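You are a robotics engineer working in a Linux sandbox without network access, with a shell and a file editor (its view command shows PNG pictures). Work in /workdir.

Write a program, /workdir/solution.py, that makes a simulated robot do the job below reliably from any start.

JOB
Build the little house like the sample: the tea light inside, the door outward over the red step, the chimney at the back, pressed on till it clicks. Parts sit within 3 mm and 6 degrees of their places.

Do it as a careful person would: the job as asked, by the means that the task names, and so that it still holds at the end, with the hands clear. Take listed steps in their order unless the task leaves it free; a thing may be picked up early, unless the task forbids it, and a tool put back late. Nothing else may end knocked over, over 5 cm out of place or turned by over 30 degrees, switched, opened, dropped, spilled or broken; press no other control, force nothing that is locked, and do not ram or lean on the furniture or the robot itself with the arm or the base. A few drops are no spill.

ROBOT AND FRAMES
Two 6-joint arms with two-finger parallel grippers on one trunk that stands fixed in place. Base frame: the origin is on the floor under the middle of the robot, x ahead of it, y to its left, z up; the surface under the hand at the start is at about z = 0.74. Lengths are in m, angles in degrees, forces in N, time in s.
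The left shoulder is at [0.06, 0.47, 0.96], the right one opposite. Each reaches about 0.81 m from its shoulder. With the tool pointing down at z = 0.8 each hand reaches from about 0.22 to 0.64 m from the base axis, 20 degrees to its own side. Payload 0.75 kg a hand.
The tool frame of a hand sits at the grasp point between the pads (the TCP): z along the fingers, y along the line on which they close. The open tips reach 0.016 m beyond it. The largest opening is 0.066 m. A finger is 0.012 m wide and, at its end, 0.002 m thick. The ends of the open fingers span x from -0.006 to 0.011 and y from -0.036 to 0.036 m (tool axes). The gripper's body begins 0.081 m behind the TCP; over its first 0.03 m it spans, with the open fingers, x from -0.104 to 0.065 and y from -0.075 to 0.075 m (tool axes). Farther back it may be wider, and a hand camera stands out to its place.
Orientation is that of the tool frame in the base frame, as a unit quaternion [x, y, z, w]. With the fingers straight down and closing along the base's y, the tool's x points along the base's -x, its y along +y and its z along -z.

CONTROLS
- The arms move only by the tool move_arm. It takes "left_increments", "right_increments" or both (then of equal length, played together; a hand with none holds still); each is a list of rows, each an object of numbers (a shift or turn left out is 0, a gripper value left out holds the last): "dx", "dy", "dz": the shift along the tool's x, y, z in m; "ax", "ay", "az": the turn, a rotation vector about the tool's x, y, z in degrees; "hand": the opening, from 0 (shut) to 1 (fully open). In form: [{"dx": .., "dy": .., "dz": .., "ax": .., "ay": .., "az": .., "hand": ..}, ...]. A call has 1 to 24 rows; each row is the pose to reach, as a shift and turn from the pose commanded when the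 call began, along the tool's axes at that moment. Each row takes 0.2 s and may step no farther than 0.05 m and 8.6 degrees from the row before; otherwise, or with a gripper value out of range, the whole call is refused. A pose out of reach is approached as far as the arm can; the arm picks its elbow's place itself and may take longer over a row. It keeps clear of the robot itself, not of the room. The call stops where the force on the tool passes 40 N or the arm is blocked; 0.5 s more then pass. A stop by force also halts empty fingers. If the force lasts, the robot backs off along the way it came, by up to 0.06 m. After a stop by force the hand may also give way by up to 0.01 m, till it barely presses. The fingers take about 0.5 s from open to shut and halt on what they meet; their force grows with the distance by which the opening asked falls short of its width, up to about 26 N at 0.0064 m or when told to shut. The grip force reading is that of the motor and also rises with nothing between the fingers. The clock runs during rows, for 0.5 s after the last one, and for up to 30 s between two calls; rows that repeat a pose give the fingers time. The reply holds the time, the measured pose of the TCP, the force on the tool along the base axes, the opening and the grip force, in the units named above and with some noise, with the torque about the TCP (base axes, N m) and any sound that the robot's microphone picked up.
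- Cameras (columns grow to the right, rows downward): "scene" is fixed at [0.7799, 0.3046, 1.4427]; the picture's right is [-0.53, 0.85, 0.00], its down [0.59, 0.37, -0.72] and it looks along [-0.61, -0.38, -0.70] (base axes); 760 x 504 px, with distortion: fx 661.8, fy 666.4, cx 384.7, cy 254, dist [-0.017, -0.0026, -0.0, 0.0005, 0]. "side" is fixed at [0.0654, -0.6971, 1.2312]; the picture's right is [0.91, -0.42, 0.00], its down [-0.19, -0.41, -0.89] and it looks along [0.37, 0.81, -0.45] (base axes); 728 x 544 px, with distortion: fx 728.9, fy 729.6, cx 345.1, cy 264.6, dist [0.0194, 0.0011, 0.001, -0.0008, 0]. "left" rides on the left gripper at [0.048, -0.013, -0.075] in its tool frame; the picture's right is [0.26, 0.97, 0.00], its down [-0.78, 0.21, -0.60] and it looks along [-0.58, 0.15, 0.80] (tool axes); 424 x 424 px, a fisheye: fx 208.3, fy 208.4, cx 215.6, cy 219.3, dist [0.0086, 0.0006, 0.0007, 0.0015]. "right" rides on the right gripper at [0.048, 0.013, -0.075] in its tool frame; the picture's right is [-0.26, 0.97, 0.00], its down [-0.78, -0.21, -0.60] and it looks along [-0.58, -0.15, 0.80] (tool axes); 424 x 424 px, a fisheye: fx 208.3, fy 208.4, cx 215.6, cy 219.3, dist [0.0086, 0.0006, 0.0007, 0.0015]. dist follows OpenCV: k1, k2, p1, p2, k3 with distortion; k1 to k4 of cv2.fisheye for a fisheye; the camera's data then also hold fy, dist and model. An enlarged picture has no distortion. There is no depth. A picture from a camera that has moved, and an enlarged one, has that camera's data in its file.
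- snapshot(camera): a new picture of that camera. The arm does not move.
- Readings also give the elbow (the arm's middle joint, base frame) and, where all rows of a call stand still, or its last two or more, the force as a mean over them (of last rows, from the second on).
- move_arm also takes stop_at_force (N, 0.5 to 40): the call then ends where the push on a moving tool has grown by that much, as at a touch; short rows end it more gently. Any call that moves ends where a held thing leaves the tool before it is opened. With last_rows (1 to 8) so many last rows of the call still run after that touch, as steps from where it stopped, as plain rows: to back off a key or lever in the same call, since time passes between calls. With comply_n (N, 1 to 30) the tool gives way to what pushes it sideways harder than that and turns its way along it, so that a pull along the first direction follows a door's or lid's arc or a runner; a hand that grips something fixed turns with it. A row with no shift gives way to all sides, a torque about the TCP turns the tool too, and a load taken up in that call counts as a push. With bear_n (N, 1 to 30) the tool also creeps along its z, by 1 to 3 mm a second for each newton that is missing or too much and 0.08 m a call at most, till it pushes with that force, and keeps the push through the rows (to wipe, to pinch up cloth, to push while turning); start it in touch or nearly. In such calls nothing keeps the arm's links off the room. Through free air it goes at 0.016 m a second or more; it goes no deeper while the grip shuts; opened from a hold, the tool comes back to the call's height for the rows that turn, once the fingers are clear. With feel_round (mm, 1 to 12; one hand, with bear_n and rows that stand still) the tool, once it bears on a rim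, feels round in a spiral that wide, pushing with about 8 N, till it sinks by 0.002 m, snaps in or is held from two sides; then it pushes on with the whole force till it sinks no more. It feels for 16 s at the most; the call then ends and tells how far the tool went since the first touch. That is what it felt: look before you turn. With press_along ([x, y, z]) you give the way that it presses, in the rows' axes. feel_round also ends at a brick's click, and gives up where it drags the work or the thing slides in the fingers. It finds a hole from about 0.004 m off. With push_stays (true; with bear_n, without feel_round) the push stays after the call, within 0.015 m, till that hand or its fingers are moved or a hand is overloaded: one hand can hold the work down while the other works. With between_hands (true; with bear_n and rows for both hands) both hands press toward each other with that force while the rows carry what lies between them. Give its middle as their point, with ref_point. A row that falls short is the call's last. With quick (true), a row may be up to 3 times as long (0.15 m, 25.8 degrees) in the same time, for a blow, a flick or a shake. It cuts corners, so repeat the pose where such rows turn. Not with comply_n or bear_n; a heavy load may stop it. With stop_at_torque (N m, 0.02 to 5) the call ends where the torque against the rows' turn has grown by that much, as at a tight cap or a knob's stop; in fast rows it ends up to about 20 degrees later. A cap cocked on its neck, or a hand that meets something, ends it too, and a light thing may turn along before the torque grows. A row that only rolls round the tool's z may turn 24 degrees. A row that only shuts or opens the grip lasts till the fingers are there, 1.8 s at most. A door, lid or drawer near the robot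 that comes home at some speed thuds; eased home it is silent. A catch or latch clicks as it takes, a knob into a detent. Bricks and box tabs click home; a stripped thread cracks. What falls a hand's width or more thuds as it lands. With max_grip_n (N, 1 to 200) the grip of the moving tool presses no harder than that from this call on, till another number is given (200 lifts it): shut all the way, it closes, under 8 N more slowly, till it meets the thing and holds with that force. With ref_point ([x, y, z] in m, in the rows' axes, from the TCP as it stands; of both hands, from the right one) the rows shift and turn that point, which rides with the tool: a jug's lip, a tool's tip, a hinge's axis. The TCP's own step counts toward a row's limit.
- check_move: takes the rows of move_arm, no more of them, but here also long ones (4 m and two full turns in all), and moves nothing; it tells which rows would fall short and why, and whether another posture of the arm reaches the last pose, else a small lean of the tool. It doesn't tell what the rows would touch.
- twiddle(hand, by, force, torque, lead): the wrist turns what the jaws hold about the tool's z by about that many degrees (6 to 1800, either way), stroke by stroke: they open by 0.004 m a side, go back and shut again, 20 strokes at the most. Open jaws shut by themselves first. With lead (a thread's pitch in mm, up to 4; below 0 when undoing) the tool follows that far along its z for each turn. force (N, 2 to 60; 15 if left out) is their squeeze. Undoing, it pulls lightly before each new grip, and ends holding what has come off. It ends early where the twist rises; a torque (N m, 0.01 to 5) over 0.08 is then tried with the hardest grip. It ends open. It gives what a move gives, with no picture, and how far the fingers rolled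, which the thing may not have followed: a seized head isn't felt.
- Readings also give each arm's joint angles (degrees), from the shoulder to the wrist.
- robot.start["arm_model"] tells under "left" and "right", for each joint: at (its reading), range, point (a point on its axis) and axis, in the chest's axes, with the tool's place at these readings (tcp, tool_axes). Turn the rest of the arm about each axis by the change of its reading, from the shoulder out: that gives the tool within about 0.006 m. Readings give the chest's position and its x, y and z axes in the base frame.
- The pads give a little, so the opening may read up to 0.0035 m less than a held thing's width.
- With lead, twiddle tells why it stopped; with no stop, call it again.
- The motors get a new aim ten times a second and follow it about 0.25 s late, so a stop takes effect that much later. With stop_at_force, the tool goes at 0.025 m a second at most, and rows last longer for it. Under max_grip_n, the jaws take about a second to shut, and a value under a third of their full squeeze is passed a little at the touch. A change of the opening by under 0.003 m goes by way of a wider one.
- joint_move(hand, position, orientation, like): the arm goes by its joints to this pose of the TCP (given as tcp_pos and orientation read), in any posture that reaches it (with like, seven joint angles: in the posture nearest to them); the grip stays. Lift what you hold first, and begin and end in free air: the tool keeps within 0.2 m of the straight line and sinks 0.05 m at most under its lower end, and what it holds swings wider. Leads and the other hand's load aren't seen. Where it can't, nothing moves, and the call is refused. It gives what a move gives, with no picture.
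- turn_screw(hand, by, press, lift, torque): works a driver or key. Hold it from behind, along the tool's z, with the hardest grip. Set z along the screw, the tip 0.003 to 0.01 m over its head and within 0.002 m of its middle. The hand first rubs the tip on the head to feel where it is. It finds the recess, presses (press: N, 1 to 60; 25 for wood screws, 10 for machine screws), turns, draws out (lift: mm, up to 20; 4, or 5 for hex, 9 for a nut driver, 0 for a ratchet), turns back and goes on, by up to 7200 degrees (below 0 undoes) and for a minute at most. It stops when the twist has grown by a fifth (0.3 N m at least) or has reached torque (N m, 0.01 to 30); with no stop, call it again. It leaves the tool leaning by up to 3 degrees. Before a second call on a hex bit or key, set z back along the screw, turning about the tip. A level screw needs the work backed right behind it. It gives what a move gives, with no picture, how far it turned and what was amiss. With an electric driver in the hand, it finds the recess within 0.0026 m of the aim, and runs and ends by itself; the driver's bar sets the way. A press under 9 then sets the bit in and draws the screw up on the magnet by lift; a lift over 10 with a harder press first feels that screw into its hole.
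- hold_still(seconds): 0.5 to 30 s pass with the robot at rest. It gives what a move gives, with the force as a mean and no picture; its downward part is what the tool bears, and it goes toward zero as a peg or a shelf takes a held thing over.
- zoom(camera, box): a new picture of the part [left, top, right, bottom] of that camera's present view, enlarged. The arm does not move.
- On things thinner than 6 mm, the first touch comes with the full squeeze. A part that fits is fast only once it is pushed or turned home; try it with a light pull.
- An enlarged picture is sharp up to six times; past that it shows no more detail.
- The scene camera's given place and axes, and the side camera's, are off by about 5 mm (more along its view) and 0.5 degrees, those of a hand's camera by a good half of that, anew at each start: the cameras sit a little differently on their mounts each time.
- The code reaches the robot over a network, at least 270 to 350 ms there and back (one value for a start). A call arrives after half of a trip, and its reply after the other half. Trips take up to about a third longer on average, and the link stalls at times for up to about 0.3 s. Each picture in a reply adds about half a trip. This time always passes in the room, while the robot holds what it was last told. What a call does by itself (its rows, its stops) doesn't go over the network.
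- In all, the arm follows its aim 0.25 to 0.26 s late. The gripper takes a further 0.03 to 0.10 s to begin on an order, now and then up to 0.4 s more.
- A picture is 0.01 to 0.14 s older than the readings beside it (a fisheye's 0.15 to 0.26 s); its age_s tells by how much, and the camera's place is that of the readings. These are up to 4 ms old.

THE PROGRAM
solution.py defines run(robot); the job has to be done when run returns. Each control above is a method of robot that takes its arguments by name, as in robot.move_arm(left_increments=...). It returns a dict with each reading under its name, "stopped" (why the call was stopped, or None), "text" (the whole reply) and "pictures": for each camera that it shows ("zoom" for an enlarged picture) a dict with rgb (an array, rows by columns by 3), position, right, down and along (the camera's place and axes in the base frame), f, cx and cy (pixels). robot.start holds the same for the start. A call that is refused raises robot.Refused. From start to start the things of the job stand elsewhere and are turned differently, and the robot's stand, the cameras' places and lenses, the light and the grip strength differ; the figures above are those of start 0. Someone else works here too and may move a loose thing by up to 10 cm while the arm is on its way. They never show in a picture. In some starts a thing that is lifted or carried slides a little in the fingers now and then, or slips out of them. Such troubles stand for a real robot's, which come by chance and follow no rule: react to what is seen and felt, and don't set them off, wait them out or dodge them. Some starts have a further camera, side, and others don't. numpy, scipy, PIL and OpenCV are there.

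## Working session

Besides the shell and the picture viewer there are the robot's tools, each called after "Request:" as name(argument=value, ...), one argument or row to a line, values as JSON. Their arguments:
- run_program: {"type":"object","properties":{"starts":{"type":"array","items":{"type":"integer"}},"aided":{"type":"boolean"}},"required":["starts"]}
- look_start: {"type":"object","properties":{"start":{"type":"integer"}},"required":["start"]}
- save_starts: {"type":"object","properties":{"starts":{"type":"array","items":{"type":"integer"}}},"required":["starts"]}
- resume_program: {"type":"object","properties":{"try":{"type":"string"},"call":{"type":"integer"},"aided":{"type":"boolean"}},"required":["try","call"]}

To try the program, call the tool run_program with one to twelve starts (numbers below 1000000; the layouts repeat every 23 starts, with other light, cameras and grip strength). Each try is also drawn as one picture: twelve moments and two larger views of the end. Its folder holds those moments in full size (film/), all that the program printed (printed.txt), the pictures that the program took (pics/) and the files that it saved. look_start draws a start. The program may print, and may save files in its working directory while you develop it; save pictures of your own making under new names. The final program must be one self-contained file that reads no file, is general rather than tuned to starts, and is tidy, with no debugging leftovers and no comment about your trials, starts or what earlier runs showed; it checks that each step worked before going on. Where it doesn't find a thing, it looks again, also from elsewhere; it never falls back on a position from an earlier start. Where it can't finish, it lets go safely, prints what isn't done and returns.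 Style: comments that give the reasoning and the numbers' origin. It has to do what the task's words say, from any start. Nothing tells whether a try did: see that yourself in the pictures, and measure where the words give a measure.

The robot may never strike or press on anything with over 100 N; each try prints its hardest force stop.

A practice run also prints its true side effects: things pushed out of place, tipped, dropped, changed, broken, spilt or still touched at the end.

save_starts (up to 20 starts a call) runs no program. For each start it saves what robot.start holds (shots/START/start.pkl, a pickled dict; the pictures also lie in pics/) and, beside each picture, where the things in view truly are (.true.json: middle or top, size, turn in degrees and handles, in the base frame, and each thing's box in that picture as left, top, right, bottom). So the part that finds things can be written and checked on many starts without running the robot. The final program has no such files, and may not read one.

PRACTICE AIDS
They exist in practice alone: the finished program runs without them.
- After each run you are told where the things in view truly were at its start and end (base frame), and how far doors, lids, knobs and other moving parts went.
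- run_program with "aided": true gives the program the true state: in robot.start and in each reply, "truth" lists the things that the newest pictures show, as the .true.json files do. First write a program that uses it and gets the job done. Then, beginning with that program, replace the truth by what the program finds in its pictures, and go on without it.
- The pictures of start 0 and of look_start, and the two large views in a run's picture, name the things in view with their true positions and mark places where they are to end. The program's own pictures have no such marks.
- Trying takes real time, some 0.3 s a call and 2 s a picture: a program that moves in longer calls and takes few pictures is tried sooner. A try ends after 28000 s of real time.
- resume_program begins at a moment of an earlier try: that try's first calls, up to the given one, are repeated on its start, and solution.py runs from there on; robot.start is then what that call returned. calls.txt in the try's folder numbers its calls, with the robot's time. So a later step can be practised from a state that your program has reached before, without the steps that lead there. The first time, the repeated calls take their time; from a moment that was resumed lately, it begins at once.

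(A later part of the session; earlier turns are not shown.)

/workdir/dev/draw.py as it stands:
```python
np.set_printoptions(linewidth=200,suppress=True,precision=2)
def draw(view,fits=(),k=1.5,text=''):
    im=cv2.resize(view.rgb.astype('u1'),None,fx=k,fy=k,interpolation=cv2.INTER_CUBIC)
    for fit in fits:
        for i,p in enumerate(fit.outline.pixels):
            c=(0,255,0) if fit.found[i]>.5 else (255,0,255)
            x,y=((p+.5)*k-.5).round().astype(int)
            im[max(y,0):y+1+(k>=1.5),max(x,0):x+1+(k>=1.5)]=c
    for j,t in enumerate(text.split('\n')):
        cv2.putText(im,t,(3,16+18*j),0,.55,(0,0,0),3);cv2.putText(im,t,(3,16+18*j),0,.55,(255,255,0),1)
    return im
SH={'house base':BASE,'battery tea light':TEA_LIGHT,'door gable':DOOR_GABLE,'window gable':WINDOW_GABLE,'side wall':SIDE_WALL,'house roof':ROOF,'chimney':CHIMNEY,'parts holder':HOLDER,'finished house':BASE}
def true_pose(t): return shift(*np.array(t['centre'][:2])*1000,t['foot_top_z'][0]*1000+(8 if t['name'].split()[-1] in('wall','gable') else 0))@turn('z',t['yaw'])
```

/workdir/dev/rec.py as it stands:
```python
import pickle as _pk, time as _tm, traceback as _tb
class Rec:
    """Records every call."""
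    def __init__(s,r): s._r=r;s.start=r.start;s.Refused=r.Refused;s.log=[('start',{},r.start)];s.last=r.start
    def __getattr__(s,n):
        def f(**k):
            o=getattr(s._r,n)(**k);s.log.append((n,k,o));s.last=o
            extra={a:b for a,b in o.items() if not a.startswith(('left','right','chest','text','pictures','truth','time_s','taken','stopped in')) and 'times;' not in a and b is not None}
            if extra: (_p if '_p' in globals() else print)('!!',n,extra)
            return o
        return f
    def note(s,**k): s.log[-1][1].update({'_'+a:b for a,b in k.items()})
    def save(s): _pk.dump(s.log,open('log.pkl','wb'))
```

Request:
run_program(
  starts=[3,8,9,12,14,18],
  aided=true,
)

```text
start 3: the program ran to its end; ended at 852 s after 382 calls; force stops 0; side effects: th side2 is still touched; picture: runs/020_start3/film.png
truly, at the start (base frame, m): house base middle [0.471, -0.022, 0.754], turned 30.0 degrees; battery tea light middle [0.297, 0.159, 0.758], turned -121.0 degrees; door gable middle [0.416, 0.165, 0.801], turned 10.0 degrees; window gable middle [0.403, 0.24, 0.801], turned 10.0 degrees; side wall middle [0.41, 0.202, 0.782], turned 10.0 degrees; side wall middle [0.423, 0.128, 0.782], turned 10.0 degrees; house roof middle [0.308, -0.085, 0.777], turned -86.0 degrees; chimney middle [0.329, 0.09, 0.752], turned -14.0 degrees; parts holder middle [0.413, 0.184, 0.748], turned -80.0 degrees; blue rag middle [0.589, 0.266, 0.743], its own corners [[0.507, 0.336, 0.743], [0.519, 0.189, 0.743], [0.665, 0.197, 0.746], [0.654, 0.344, 0.743]], 100% lying open; sample card middle [0.299, -0.265, 0.752], turned -90.0 degrees; finished house middle [0.429, -0.276, 0.823], turned -99.0 degrees
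truly, at the end (base frame, m): house base middle [0.434, 0.007, 0.754], turned 9.0 degrees; battery tea light middle [0.434, 0.008, 0.776], turned 77.0 degrees; door gable middle [0.414, 0.176, 0.801], turned 10.0 degrees; window gable middle [0.403, 0.24, 0.801], turned 10.0 degrees; side wall middle [0.409, 0.203, 0.782], turned 10.0 degrees; side wall middle [0.391, -0.005, 1.035], turned -107.0 degrees; house roof middle [0.308, -0.085, 0.777], turned -86.0 degrees; chimney middle [0.329, 0.09, 0.752], turned -14.0 degrees; parts holder middle [0.412, 0.184, 0.748], turned -80.0 degrees; finished house middle [0.429, -0.276, 0.823], turned -99.0 degrees; sample card middle [0.299, -0.265, 0.752], turned -90.0 degrees; blue rag middle [0.589, 0.266, 0.743], its own corners [[0.507, 0.336, 0.743], [0.519, 0.189, 0.743], [0.665, 0.197, 0.746], [0.654, 0.344, 0.743]], 100% lying open
inject side wall tea light
@66 Trouble: the tea light slipped out of the fingers.
@116 Trouble: the tea light is not to be found.
@199 Trouble: the right arm does not reach there.
@297 Trouble: the side wall slipped out of the fingers.
@368 Trouble: the left arm stopped in row 13 (left hand): the arm was blocked (hand on the other arm); the commanded pose is now the measured one.
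@372 Trouble: the left arm has no clear way.
@374 Trouble: the left arm has no clear way.
@376 Trouble: the left arm has no clear way.
@378 Trouble: the left arm has no clear way.
Trouble: the left arm has no clear way.
@379 Trouble: the left arm has no clear way.
Trouble: the left arm has no clear way.
@380 Trouble: the left arm has no clear way.
Trouble: the left arm has no clear way.
@381 Trouble: the left arm has no clear way.
Trouble: the left arm has no clear way.
@382 Trouble: the left arm has no clear way.
Not done; not in place: side wall, side wall, door gable, window gable, roof, chimney.

start 8: the program ran to its end; ended at 1036 s after 461 calls; force stops 0; side effects: none; picture: runs/020_start8/film.png
truly, at the start (base frame, m): house base middle [0.453, -0.005, 0.754], turned -175.0 degrees; battery tea light middle [0.285, -0.006, 0.758], turned -63.0 degrees; door gable middle [0.365, 0.167, 0.801], turned -17.0 degrees; window gable middle [0.386, 0.24, 0.801], turned -17.0 degrees; side wall middle [0.376, 0.204, 0.782], turned -17.0 degrees; side wall middle [0.354, 0.131, 0.782], turned -17.0 degrees; house roof middle [0.327, -0.132, 0.777], turned -90.0 degrees; chimney middle [0.344, 0.029, 0.752], turned 91.0 degrees; parts holder middle [0.37, 0.185, 0.748], turned -107.0 degrees; sample card middle [0.299, -0.265, 0.752], turned -90.0 degrees; finished house middle [0.415, -0.294, 0.823], turned -76.0 degrees; blue rag middle [0.589, 0.266, 0.743], its own corners [[0.507, 0.336, 0.743], [0.519, 0.189, 0.743], [0.665, 0.197, 0.746], [0.654, 0.344, 0.743]], 100% lying open
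truly, at the end (base frame, m): house base middle [0.444, -0.004, 0.754], turned 174.0 degrees; battery tea light middle [0.445, -0.004, 0.776], turned -66.0 degrees; door gable middle [0.572, 0.145, 0.746], turned -168.0 degrees; window gable middle [0.386, 0.24, 0.801], turned -17.0 degrees; side wall middle [0.479, -0.007, 0.792], turned -96.0 degrees; side wall middle [0.41, 0.0, 0.792], turned -96.0 degrees; house roof middle [0.327, -0.132, 0.777], turned -90.0 degrees; chimney middle [0.344, 0.029, 0.752], turned 91.0 degrees; staff middle [0.425, -0.487, 0.817], turned -90.0 degrees; toy drum middle [0.34, -0.5, 0.752], turned -90.0 degrees; hat bobble middle [0.28, -0.5, 0.749], turned -90.0 degrees; finished house middle [0.415, -0.294, 0.823], turned -76.0 degrees; nutcracker arm middle [0.425, -0.535, 0.78], turned -90.0 degrees; nutcracker body middle [0.315, -0.6, 0.778], turned -100.0 degrees; nutcracker arm middle [0.425, -0.583, 0.78], turned -90.0 degrees; parts holder middle [0.425, -0.535, 0.754], turned -90.0 degrees
inject tea light door gable
@61 Trouble: the tea light slipped out of the fingers.
@246 Trouble: the door gable slipped out of the fingers.
@301 Trouble: the door gable is not to be found.
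@354 Trouble: the door gable is not to be found.
@407 Trouble: the door gable is not to be found.
@460 Trouble: the door gable is not to be found.
Not done; not in place: door gable, window gable, roof, chimney.

start 9: the program ran to its end; ended at 486 s after 233 calls; force stops 0; side effects: none; picture: runs/020_start9/film.png
truly, at the start (base frame, m): house base middle [0.56, -0.076, 0.754], turned -179.0 degrees; battery tea light middle [0.414, -0.071, 0.758], turned -100.0 degrees; door gable middle [0.528, 0.122, 0.801], turned -15.0 degrees; window gable middle [0.548, 0.196, 0.801], turned -15.0 degrees; side wall middle [0.538, 0.159, 0.782], turned -15.0 degrees; side wall middle [0.518, 0.085, 0.782], turned -15.0 degrees; house roof middle [0.38, -0.179, 0.777], turned 11.0 degrees; chimney middle [0.512, -0.214, 0.752], turned -169.0 degrees; sample card middle [0.399, -0.315, 0.752], turned -90.0 degrees; parts holder middle [0.533, 0.141, 0.748], turned -105.0 degrees; finished house middle [0.574, -0.326, 0.823], turned -75.0 degrees
truly, at the end (base frame, m): house base middle [0.56, -0.076, 0.754], turned -179.0 degrees; battery tea light middle [0.449, -0.071, 0.753], turned -95.0 degrees; door gable middle [0.528, 0.122, 0.801], turned -15.0 degrees; window gable middle [0.548, 0.196, 0.801], turned -15.0 degrees; side wall middle [0.538, 0.159, 0.782], turned -15.0 degrees; side wall middle [0.518, 0.085, 0.782], turned -15.0 degrees; house roof middle [0.38, -0.179, 0.777], turned 11.0 degrees; chimney middle [0.512, -0.214, 0.752], turned -169.0 degrees; hat bobble middle [0.38, -0.55, 0.749], turned -90.0 degrees; staff middle [0.525, -0.537, 0.817], turned -90.0 degrees; sample card middle [0.399, -0.315, 0.752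], turned -90.0 degrees; toy drum middle [0.44, -0.55, 0.752], turned -90.0 degrees; nutcracker body middle [0.415, -0.65, 0.778], turned -100.0 degrees; nutcracker arm middle [0.525, -0.585, 0.78], turned -90.0 degrees; finished house middle [0.574, -0.326, 0.823], turned -75.0 degrees; parts holder middle [0.525, -0.585, 0.754], turned -90.0 degrees
inject tea light door gable
@62 Trouble: the tea light slipped out of the fingers.
@106 Trouble: the tea light is not to be found.
@148 Trouble: the tea light is not to be found.
@190 Trouble: the tea light is not to be found.
@232 Trouble: the tea light is not to be found.
Not done; not in place: tea light, side wall, side wall, door gable, window gable, roof, chimney.

start 12: the program ran to its end; ended at 860 s after 420 calls; force stops 0; side effects: none; picture: runs/020_start12/film.png
truly, at the start (base frame, m): house base middle [0.425, -0.023, 0.754], turned -33.0 degrees; battery tea light middle [0.306, -0.056, 0.758], turned -178.0 degrees; door gable middle [0.465, 0.143, 0.801], turned 13.0 degrees; window gable middle [0.449, 0.217, 0.801], turned 13.0 degrees; side wall middle [0.457, 0.18, 0.782], turned 13.0 degrees; side wall middle [0.473, 0.106, 0.782], turned 13.0 degrees; house roof middle [0.385, -0.172, 0.777], turned -85.0 degrees; chimney middle [0.298, -0.147, 0.752], turned -42.0 degrees; parts holder middle [0.461, 0.162, 0.748], turned -77.0 degrees; sample card middle [0.349, -0.315, 0.752], turned -90.0 degrees; finished house middle [0.464, -0.329, 0.823], turned -116.0 degrees; blue rag middle [0.639, 0.216, 0.743], its own corners [[0.557, 0.286, 0.743], [0.569, 0.139, 0.743], [0.715, 0.147, 0.746], [0.704, 0.294, 0.743]], 100% lying open
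truly, at the end (base frame, m): house base middle [0.36, -0.02, 0.754], turned -35.0 degrees; battery tea light middle [0.36, -0.02, 0.776], turned 176.0 degrees; door gable middle [0.462, 0.147, 0.801], turned 13.0 degrees; window gable middle [0.445, 0.221, 0.801], turned 13.0 degrees; side wall middle [0.454, 0.184, 0.782], turned 13.0 degrees; side wall middle [0.389, -0.04, 0.792], turned -124.0 degrees; house roof middle [0.385, -0.172, 0.777], turned -85.0 degrees; chimney middle [0.298, -0.147, 0.752], turned -42.0 degrees; staff middle [0.475, -0.537, 0.817], turned -90.0 degrees; sample card middle [0.349, -0.315, 0.752], turned -90.0 degrees; hat bobble middle [0.33, -0.55, 0.749], turned -90.0 degrees; finished house middle [0.464, -0.329, 0.823], turned -116.0 degrees; toy drum middle [0.39, -0.55, 0.752], turned -90.0 degrees; nutcracker arm middle [0.475, -0.585, 0.78], turned -90.0 degrees; nutcracker body middle [0.365, -0.65, 0.778], turned -100.0 degrees; parts holder middle [0.475, -0.585, 0.754], turned -90.0 degrees
inject side wall door gable
@123 Trouble: the side wall slipped out of the fingers.
@245 Trouble: the side wall slipped out of the fingers.
@293 Trouble: the side wall is not to be found.
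@335 Trouble: the side wall is not to be found.
@377 Trouble: the side wall is not to be found.
@419 Trouble: the side wall is not to be found.
Not done; not in place: side wall, door gable, window gable, roof, chimney.

start 14: the program ran to its end; ended at 290 s after 195 calls; force stops 0; side effects: none; picture: runs/020_start14/film.png
truly, at the start (base frame, m): house base middle [0.455, 0.017, 0.754], turned 156.0 degrees; battery tea light middle [0.273, 0.04, 0.758], turned 54.0 degrees; door gable middle [0.366, 0.176, 0.801], turned 21.0 degrees; window gable middle [0.34, 0.247, 0.801], turned 21.0 degrees; side wall middle [0.353, 0.212, 0.782], turned 21.0 degrees; side wall middle [0.38, 0.141, 0.782], turned 21.0 degrees; house roof middle [0.295, -0.112, 0.777], turned 102.0 degrees; chimney middle [0.407, -0.1, 0.752], turned -13.0 degrees; finished house middle [0.468, -0.261, 0.823], turned -55.0 degrees; parts holder middle [0.36, 0.194, 0.748], turned -69.0 degrees; sample card middle [0.299, -0.265, 0.752], turned -90.0 degrees; blue rag middle [0.589, 0.266, 0.743], its own corners [[0.507, 0.336, 0.743], [0.519, 0.189, 0.743], [0.665, 0.197, 0.746], [0.654, 0.344, 0.743]], 100% lying open
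truly, at the end (base frame, m): house base middle [0.455, 0.017, 0.754], turned 156.0 degrees; battery tea light middle [0.273, 0.04, 0.758], turned 54.0 degrees; door gable middle [0.366, 0.176, 0.801], turned 21.0 degrees; window gable middle [0.34, 0.247, 0.801], turned 21.0 degrees; side wall middle [0.353, 0.212, 0.782], turned 21.0 degrees; side wall middle [0.38, 0.141, 0.782], turned 21.0 degrees; house roof middle [0.295, -0.112, 0.777], turned 102.0 degrees; chimney middle [0.407, -0.1, 0.752], turned -13.0 degrees; staff middle [0.425, -0.487, 0.817], turned -90.0 degrees; toy drum middle [0.34, -0.5, 0.752], turned -90.0 degrees; hat bobble middle [0.28, -0.5, 0.749], turned -90.0 degrees; nutcracker arm middle [0.425, -0.535, 0.78], turned -90.0 degrees; nutcracker body middle [0.315, -0.6, 0.778], turned -100.0 degrees; sample card middle [0.299, -0.265, 0.752], turned -90.0 degrees; nutcracker arm middle [0.425, -0.583, 0.78], turned -90.0 degrees; parts holder middle [0.425, -0.535, 0.754], turned -90.0 degrees
inject side wall tea light
@62 Trouble: no gable shows a door.
@106 Trouble: no gable shows a door.
@150 Trouble: no gable shows a door.
@194 Trouble: no gable shows a door.
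Not done; not in place: tea light, side wall, side wall, door gable, window gable, roof, chimney.

start 18: the program ran to its end; ended at 944 s after 437 calls; force stops 0; side effects: none; picture: runs/020_start18/film.png
truly, at the start (base frame, m): house base middle [0.446, -0.163, 0.754], turned -63.0 degrees; battery tea light middle [0.284, -0.217, 0.758], turned -35.0 degrees; door gable middle [0.382, -0.008, 0.801], turned -3.0 degrees; window gable middle [0.386, 0.068, 0.801], turned -3.0 degrees; side wall middle [0.384, 0.03, 0.782], turned -3.0 degrees; side wall middle [0.38, -0.045, 0.782], turned -3.0 degrees; house roof middle [0.313, -0.32, 0.777], turned -81.0 degrees; chimney middle [0.417, -0.275, 0.752], turned -89.0 degrees; parts holder middle [0.383, 0.011, 0.748], turned -93.0 degrees; blue rag middle [0.589, 0.066, 0.743], its own corners [[0.507, 0.136, 0.743], [0.519, -0.011, 0.743], [0.665, -0.003, 0.746], [0.654, 0.144, 0.743]], 100% lying open; finished house middle [0.463, -0.439, 0.823], turned -115.0 degrees; sample card middle [0.299, -0.465, 0.752], turned -90.0 degrees
truly, at the end (base frame, m): house base middle [0.446, -0.163, 0.754], turned -63.0 degrees; battery tea light middle [0.445, -0.162, 0.776], turned 19.0 degrees; door gable middle [0.417, -0.177, 0.811], turned -63.0 degrees; window gable middle [0.476, -0.148, 0.811], turned 117.0 degrees; side wall middle [0.43, -0.132, 0.792], turned 27.0 degrees; side wall middle [0.461, -0.194, 0.792], turned 27.0 degrees; house roof middle [0.446, -0.163, 0.856], turned -64.0 degrees; chimney middle [0.471, -0.15, 0.894], turned -91.0 degrees; sample card middle [0.299, -0.465, 0.752], turned -90.0 degrees; finished house middle [0.463, -0.439, 0.823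], turned -115.0 degrees; toy drum middle [0.34, -0.7, 0.752], turned -90.0 degrees; hat bobble middle [0.28, -0.7, 0.749], turned -90.0 degrees; nutcracker arm middle [0.425, -0.735, 0.78], turned -90.0 degrees
inject side wall tea light
@59 Trouble: the tea light slipped out of the fingers.
@154 Trouble: the side wall slipped out of the fingers.
The house is built.
```

```bash
cd /workdir && ls && wc -l src/* && cat mk.sh build.py && ls dev && ls -d */ | head -30
```

```text
build.py
dev
mk.sh
old
pics
runs
shots
solution.py
src
start0
    99 src/10_geometry.py
   159 src/20_shapes.py
   106 src/25_world.py
   400 src/30_vision.py
   249 src/40_arm.py
   148 src/45_sight.py
    75 src/48_grasps.py
   347 src/50_plan.py
   211 src/55_scout.py
   329 src/60_job.py
  2123 total
cd /workdir && python3 build.py dev/draw.py dev/rec.py dev/trace.py "$@"
import glob,sys
s=''.join(open(f).read() for f in sorted(glob.glob('/workdir/src/*.py')))
for f in sys.argv[1:]: s+='\n'+open(f).read()
open('/workdir/solution.py','w').write(s.rstrip()+'\n')
compile(s,'solution.py','exec')
a1.py
a2.py
a3.py
a4.py
a5.py
a6.py
a7.py
b1.py
b2.py
b3.py
b4.py
c1.py
c2.py
c3.py
c4.py
c5.py
c6.py
c7.py
c8.py
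cfg.py
dims.py
draw.py
dv.py
ed.py
inject.py
kin.pkl
lay.py
lib0.py
lib1.py
m.png
m1.png
mkreplay.py
mont.py
o1.txt
o2.txt
rec.py
rect.py
sag.npy
study.py
summ.py
summ.txt
summ2.py
th.py
tr.sh
trace.py
x1.py
x2.py
x3.py
x4.py
dev/
old/
pics/
runs/
shots/
src/
start0/
```

```bash
cd /workdir && cat src/10_* src/20_* src/25_*
```

```text
import copy
from collections import namedtuple
from functools import lru_cache, partial

import cv2
import numpy as np
from scipy.ndimage import binary_dilation, distance_transform_edt
from scipy.spatial import ConvexHull
from scipy.spatial.transform import Rotation

# ----------------------------------------------------------------------------------------------
# Geometry. Lengths are in mm and angles in degrees; a pose is a 4 x 4 matrix.
# ----------------------------------------------------------------------------------------------

TABLE_Z = 740.0
UP = np.array([0.0, 0.0, 1.0])
inv, norm = np.linalg.inv, np.linalg.norm


def shift(x=0.0, y=0.0, z=0.0):
    pose = np.eye(4)
    pose[:3, 3] = x, y, z
    return pose


def turn(axis, angle):
    i, j = {"x": (1, 2), "y": (2, 0), "z": (0, 1)}[axis]
    pose = np.eye(4)
    pose[i, i] = pose[j, j] = np.cos(np.radians(angle))
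    pose[j, i] = np.sin(np.radians(angle))
    pose[i, j] = -pose[j, i]
    return pose


def from_six(six):
    """The pose with this shift and rotation vector."""
    pose = shift(*six[:3])
    pose[:3, :3] = cv2.Rodrigues(np.radians(np.asarray(six[3:], float)))[0]
    return pose


def to_six(pose):
    return np.r_[pose[:3, 3], Rotation.from_matrix(pose[:3, :3]).as_rotvec(degrees=True)]


def carry(pose):
    """The matrix that rewrites a small motion in this pose's frame for the outer frame."""
    matrix = np.zeros((6, 6))
    matrix[:3, :3] = matrix[3:, 3:] = pose[:3, :3]
    x, y, z = np.radians(pose[:3, 3])
    matrix[:3, 3:] = np.array([[0, -z, y], [z, 0, -x], [-y, x, 0]]) @ pose[:3, :3]
    return matrix


def apply(pose, points):
    return np.asarray(points, float) @ pose[:3, :3].T + pose[:3, 3]


def unit(vectors):
    return vectors / np.maximum(norm(vectors, axis=-1, keepdims=True), 1e-12)


def wrap(angle):
    return (angle + 180.0) % 360.0 - 180.0


def bearing(vector):
    return np.degrees(np.arctan2(vector[1], vector[0]))


def yaw_of(pose):
    return bearing(pose[:, 0])


def tilt_of(pose):
    return np.degrees(np.arccos(np.clip(pose[2, 2], -1, 1)))


def on_table(x, y, yaw=0.0):
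    """A pose on the table, or an array of them."""
    x, y, angle = np.broadcast_arrays(x, y, np.radians(yaw))
    pose = np.tile(shift(z=TABLE_Z), (*x.shape, 1, 1))
    pose[..., 0, 0] = pose[..., 1, 1] = np.cos(angle)
    pose[..., 1, 0], pose[..., 0, 1], pose[..., 0, 3], pose[..., 1, 3] = np.sin(angle), -np.sin(angle), x, y
    return pose


def stages(start, end, step, angle):
    """Poses along the straight way to `end`, at most `step` mm and `angle` degrees apart."""
    six = to_six(inv(start) @ end)
    count = int(max(norm(six[:3]) / step, norm(six[3:]) / angle)) + 1
    return [start @ from_six(six * (i + 1) / count) for i in range(count)]


def grid(*ranges):
    """All combinations of the values in these ranges, one a row."""
    return np.stack(np.meshgrid(*ranges, indexing="ij"), -1).reshape(-1, len(ranges)).astype(float)


# ----------------------------------------------------------------------------------------------
# Shapes of the things, as convex solids with a material on each face. The sizes were measured in
# enlarged pictures. Every part of the house has its front towards its own -y.
# ----------------------------------------------------------------------------------------------

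TABLE, WHITE, DARK, RED, WOOD, BURNT, AMBER, HOLE, UNKNOWN = range(9)


class Solid:
    """The convex hull of some corners. Faces square to `cap_axis` may have another material."""

    def __init__(self, corners, material, cap_axis=None, cap_material=None):
        self.corners = np.asarray(corners, float)
        hull = ConvexHull(self.corners)
        _, first, face = np.unique(hull.equations.round(4) + 0.0, axis=0, return_index=True,
                                   return_inverse=True)
        self.planes, self.triangles, self.faces = hull.equations[first], hull.simplices, face.ravel()
        self.materials = np.full(len(first), material)
        if cap_axis is not None:
            self.materials[np.abs(self.planes[:, cap_axis]) > 0.999] = cap_material
        self.edges = [self.corners[np.intersect1d(hull.simplices[i], hull.simplices[j])]
                      for i, others in enumerate(hull.neighbors) for j in others
                      if i < j and face[i] != face[j]]
        self.centre = self.corners.mean(0)
        self.radius = norm(self.corners - self.centre, axis=1).max()

    def moved(self, pose):
        solid = copy.copy(self)
        solid.corners, solid.edges = apply(pose, self.corners), apply(pose, self.edges)
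        solid.centre, solid.planes = apply(pose, self.centre), self.planes @ inv(pose)
        return solid


def prism(outline, axis, low, high, material, cap_material=None):
    corners = [np.insert(np.asarray(p, float), axis, h) for p in outline for h in (low, high)]
    return Solid(corners, material, None if cap_material is None else axis, cap_material)


def oblong(a, b, width, height):
    return [(a + i * width / 2, b + j * height / 2) for i in (-1, 1) for j in (-1, 1)]


def circle(a, b, radius, sides=24):
    angles = np.arange(sides) * 2 * np.pi / sides
    return [(a + radius * np.cos(t), b + radius * np.sin(t)) for t in angles]


def lathe(profile, material, y=0.0, sides=24):
    """A round solid about an upright axis, from (height, radius) pairs."""
    return Solid([(*p, z) for z, r in profile for p in circle(0, y, r, sides)], material)


class Shape:
    """A rigid thing, with points along all its edges. `mark` is a material that it is told by."""

    def __init__(self, solids, spacing=2.0, mark=None):
        self.solids, self.mark = solids, mark
        self.corners = np.vstack([s.corners for s in solids])
        self.middle = (self.corners.min(0) + self.corners.max(0)) / 2
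        self.radius = norm(self.corners - self.middle, axis=1).max()
        points, tangents = [], []
        for a, b in (edge for solid in solids for edge in solid.edges):
            count = max(1, int(norm(b - a) / spacing))
            points += [a + (b - a) * (i + 0.5) / count for i in range(count)]
            tangents += [unit(b - a)] * count
        self.points, self.tangents = np.array(points), np.array(tangents)
        self.feelers = np.vstack([self.points[::3], self.corners[::len(self.corners) // 100 + 1]])

    def distances(self, points):
        """How far each point is from the shape at least; below zero inside it."""
        return np.min([(points @ s.planes[:, :3].T + s.planes[:, 3]).max(-1) for s in self.solids], axis=0)

    def looks_the_same(self, pose):
        """Whether this motion leaves the shape about as it was."""
        centres = np.array([s.centre for s in self.solids])
        return norm(apply(pose, centres)[:, None] - centres, axis=-1).min(1).max() < self.radius / 12

    def surface(self, count, random):
        """Points spread evenly over the outside: (points, normals, materials)."""
        corners = np.concatenate([s.corners[s.triangles] for s in self.solids])
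        areas = norm(np.cross(corners[:, 1] - corners[:, 0], corners[:, 2] - corners[:, 0]), axis=1)
        chosen = random.choice(len(areas), 4 * count, p=areas / areas.sum())
        points = np.einsum("nk,nki->ni", random.dirichlet((1, 1, 1), len(chosen)), corners[chosen])
        normals = np.concatenate([s.planes[s.faces, :3] for s in self.solids])[chosen]
        materials = np.concatenate([s.materials[s.faces] for s in self.solids])[chosen]
        keep = np.flatnonzero((self.distances(points + 0.01 * normals) > 0) & (materials < UNKNOWN))[:count]
        return points[keep], normals[keep], materials[keep]


def joined(*pieces, mark=None):
    """One shape from several (shape, pose) pairs."""
    return Shape([solid.moved(pose) for shape, pose in pieces for solid in shape.solids], 3.0, mark)


PLATE_TOP = 26.0    # top of the base's white plate over the table
TAB = 8.0           # depth of the tabs, the slots and the tea light's recess
HOLDER_TOP = 16.0
RIDGE_TOP = 64.0    # over the roof's eaves
PEG = 11.0          # the height of the chimney's peg


def wall_shape(outline, tab_width, windows, door=()):
    """Plywood, 6 mm thick, with pale faces and burnt edges. The origin is over the bevelled tab."""
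    tab = [(*p, z) for z, bevel in ((0, 0), (1.2 - TAB, 0), (-TAB, 2))
           for p in oblong(0, 0, tab_width - bevel, 6 - bevel)]
    return Shape([prism(outline, 1, -3, 3, BURNT, WOOD), Solid(tab, WOOD), *door,
                  *[prism(window, 1, -3.02, 3.02, UNKNOWN) for window in windows]], mark=RED if door else None)


GABLE_OUTLINE = [(-38, 0), (38, 0), (38, 60), (0, 98), (-38, 60)]
SIDE_WALL = wall_shape(oblong(0, 29.5, 57, 59), 32, [oblong(x, 30.5, 17, 23) for x in (-13.5, 13.5)])
WINDOW_GABLE = wall_shape(GABLE_OUTLINE, 44, [circle(0, 70, 7, 8), oblong(0, 33, 22, 24)])
DOOR_GABLE = wall_shape(GABLE_OUTLINE, 44, [circle(0, 70, 7, 8), oblong(-22, 36, 13, 20), oblong(22, 36, 13, 20)],
                        [prism(circle(0, 33, 11, 16) + [(-11, 1), (11, 1)], 1, -3.6, -2.9, RED)])
DOOR_POINTS = grid((-6, -2, 2, 6), [-3.6], range(8, 40, 4))
BASE = Shape([prism(oblong(0, 0, 129.6, 103.6), 2, 0.4, PLATE_TOP - TAB - 0.4, DARK),
              prism(oblong(0, 0, 122, 96), 2, PLATE_TOP - TAB, PLATE_TOP, WOOD, WHITE),
              prism(oblong(0, -43, 30, 8), 2, PLATE_TOP, PLATE_TOP + 3, RED),
              *[prism(cut, 2, PLATE_TOP, PLATE_TOP + 0.02, HOLE)
                for cut in (circle(0, 0, 19.2, 48), oblong(0, 32, 44.7, 6.6), oblong(0, -32, 44.7, 6.6),
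                            oblong(35, 0, 6.6, 32.7), oblong(-35, 0, 6.6, 32.7))]], mark=RED)
HOLDER = Shape([prism(oblong(0, 0, 150, 90), 2, 0, HOLDER_TOP, WOOD),
                *[prism(oblong(x, 0, 6.6, width), 2, HOLDER_TOP, HOLDER_TOP + 0.02, HOLE)
                  for x, width in ((57, 32.7), (19, 44.7), (-19, 32.7), (-57, 44.7))]])
ROOF = Shape([*[prism([(0, 45.8), (0, 54.8), (s * 50, 4.6), (s * 45.8, 0)], 1, -45.7, 45.7, RED) for s in (-1, 1)],
              prism(oblong(0, RIDGE_TOP - 7.8, 13, 15.6), 1, -45.72, 45.72, WHITE),
              lathe([(RIDGE_TOP, 2.9), (RIDGE_TOP + 9.3, 2.9), (RIDGE_TOP + 11.3, 1.7)], WOOD, 28, 16)], mark=WOOD)
CHIMNEY = Shape([lathe([(0, 8), (19, 8)], DARK), lathe([(19, 9.5), (24, 9.5)], DARK)], 1.0)
TEA_LIGHT = Shape([lathe([(0, 17.8), (2, 18.4)], UNKNOWN),      # its foot is lost in its own shadow
                   lathe([(2, 18.4), (16.2, 18.3)], WHITE, sides=48),
                   lathe([(16.2, 2.65), (22.6, 4.65), (30.3, 2.55), (35.7, 0.3)], AMBER, sides=16)], 1.0, AMBER)

# Where the parts stand in the holder, and where they belong: on the base, the chimney on the roof.
SIDE_SLOTS = [shift(x, 0, HOLDER_TOP) @ turn("z", 90) for x in (57, -19)]
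GABLE_SLOTS = [shift(x, 0, HOLDER_TOP) @ turn("z", 90) for x in (19, -57)]
LIGHT_SEAT = shift(z=PLATE_TOP - TAB)
SIDE_SEATS = [shift(x, 0, PLATE_TOP) @ turn("z", 90) for x in (35, -35)]
DOOR_SEAT, WINDOW_SEAT = shift(0, -32, PLATE_TOP), shift(0, 32, PLATE_TOP)
ROOF_SEAT = shift(z=78)
CHIMNEY_SEAT = shift(0, 28, RIDGE_TOP)

HOUSE = joined((BASE, np.eye(4)), *[(SIDE_WALL, seat) for seat in SIDE_SEATS], (DOOR_GABLE, DOOR_SEAT),
               (WINDOW_GABLE, WINDOW_SEAT), (ROOF, ROOF_SEAT), (CHIMNEY, ROOF_SEAT @ CHIMNEY_SEAT), mark=WOOD)

# The robot's own parts, in the tool's frame. Only the fingers' ends are exact; the rest are
# envelopes that hide things in pictures and must keep clear of them.
TIP = np.array([3.5, 0.0, 15.8])
FINGERS = [Shape([Solid([(x, s * y, TIP[2]) for x in (-1.4, 8.5) for y in (-0.1, 1.5)]
                        + [(x, s * y, TIP[2] - 50) for x in (-18.7, 18.8) for y in (4.5, 22.3)], DARK),
                  Solid([(x, s * y, TIP[2] - 48) for x in (-19, 20) for y in (4, 22.5)]
                        + [(x, s * y, TIP[2] - back) for x in (-26, 31) for y in (4.5, 27.5) for back in (60, 90)],
                        UNKNOWN)]) for s in (-1, 1)]
PALM = Shape([prism(oblong(0, 0, 44, 152), 2, -112, -70, UNKNOWN),      # the fingers' rail
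              prism(oblong(45, 0, 42, 56), 2, -96, -62, UNKNOWN),       # the camera
              prism(oblong(-62, 0, 88, 50), 2, -150, -84, UNKNOWN),     # the mount on the other side
              prism(oblong(0, 0, 70, 70), 2, -235, -112, UNKNOWN)], 6.0)
LIMB = Shape([prism(oblong(0, 0, 60, 70), 2, -30, 330, UNKNOWN)], 20.0)


# ----------------------------------------------------------------------------------------------
# What is known about the room. Arms, cameras and things form a tree of poses, and one Kalman
# filter holds the doubt about all of them. So a picture of the base also corrects the arm that
# took it, and a picture of the fingers corrects the camera's mount.
# ----------------------------------------------------------------------------------------------

EXACT = np.zeros(6)
Placed = namedtuple("Placed", "shape pose")     # a shape at a pose that is only thought of


class World:
    def __init__(self):
        self.nodes, self.doubt = [], np.zeros((0, 0))

    def state(self):
        return [(node.parent, node.local) for node in self.nodes], self.doubt.copy()

    def restore(self, state):
        for node, link in zip(self.nodes, state[0]):
            node.parent, node.local = link
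        self.doubt = state[1].copy()

    def bodies(self):
        return [node for node in self.nodes if isinstance(node, Body) and node.known]


class Node:
    """A pose relative to a parent (or the room). Its error is a small motion in its own frame."""

    def __init__(self, world, parent=None, local=np.eye(4), spread=EXACT):
        self.world, self.parent, self.local = world, parent, local
        self.block = slice(len(world.doubt), len(world.doubt) + 6)
        world.nodes.append(self)
        world.doubt = np.pad(world.doubt, (0, 6))
        self.loosen(spread)

    @property
    def pose(self):
        return self.parent.pose @ self.local if self.parent else self.local

    def own_rates(self):
        return np.eye(6)

    def nudge(self, error):
        self.local = self.local @ from_six(error)

    def rates(self, frame):
        """How this node moves, in the given frame, with each of the world's errors."""
        rates = self.parent.rates(frame) if self.parent else np.zeros((6, len(self.world.doubt)))
        rates[:, self.block] = carry(inv(frame) @ self.pose) @ self.own_rates()
        return rates

    def loosen(self, spread, pivot=None, keep=1.0):
        """Adds doubt: shifts and turns in the pivot's frame. `keep` scales the doubt that was there."""
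        root = np.diag(spread) if pivot is None else carry(inv(self.pose) @ pivot) * spread
        doubt = self.world.doubt
        doubt[self.block] *= keep
        doubt[:, self.block] *= keep
        doubt[self.block, self.block] += root @ root.T

    def put(self, pose, spread, parent=None, pivot=None):
        self.parent, self.local = parent, inv(parent.pose) @ pose if parent else pose
        self.loosen(spread, pivot, keep=0.0)


class Body(Node):
    """A node with a shape. It counts in pictures and as an obstacle while its place is known."""

    def __init__(self, world, name, shape, parent=None):
        super().__init__(world, parent)
        self.name, self.shape, self.own_shape = name, shape, shape
        self.found = parent is not None
        self.upset = False      # it has fallen, and may lie in any position

    @property
    def known(self):
        return self.found and getattr(self.parent, "known", True)

    @property
    def middle(self):
        return apply(self.pose, self.shape.middle)

    @property
    def corners(self):
        return apply(self.pose, self.shape.corners)

    def stack(self):
        """The body with all that stands on it."""
        return [self] + [body for node in self.world.nodes if node.parent is self for body in node.stack()]

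    def family(self):
        """The whole stack that the body belongs to."""
        return self.parent.family() if isinstance(self.parent, Body) else self.stack()

    def lose(self):
        """Until it is found again, the body and what stands on it are sought as one shape."""
        self.put(self.pose, EXACT)
        self.found = False
        if self.stack()[1:]:
            pieces = [(body.own_shape, inv(self.pose) @ body.pose) for body in self.stack()]
            self.shape = joined(*pieces, mark=self.own_shape.mark or BURNT)

    def regain(self):
        self.found, self.shape = True, self.own_shape
```

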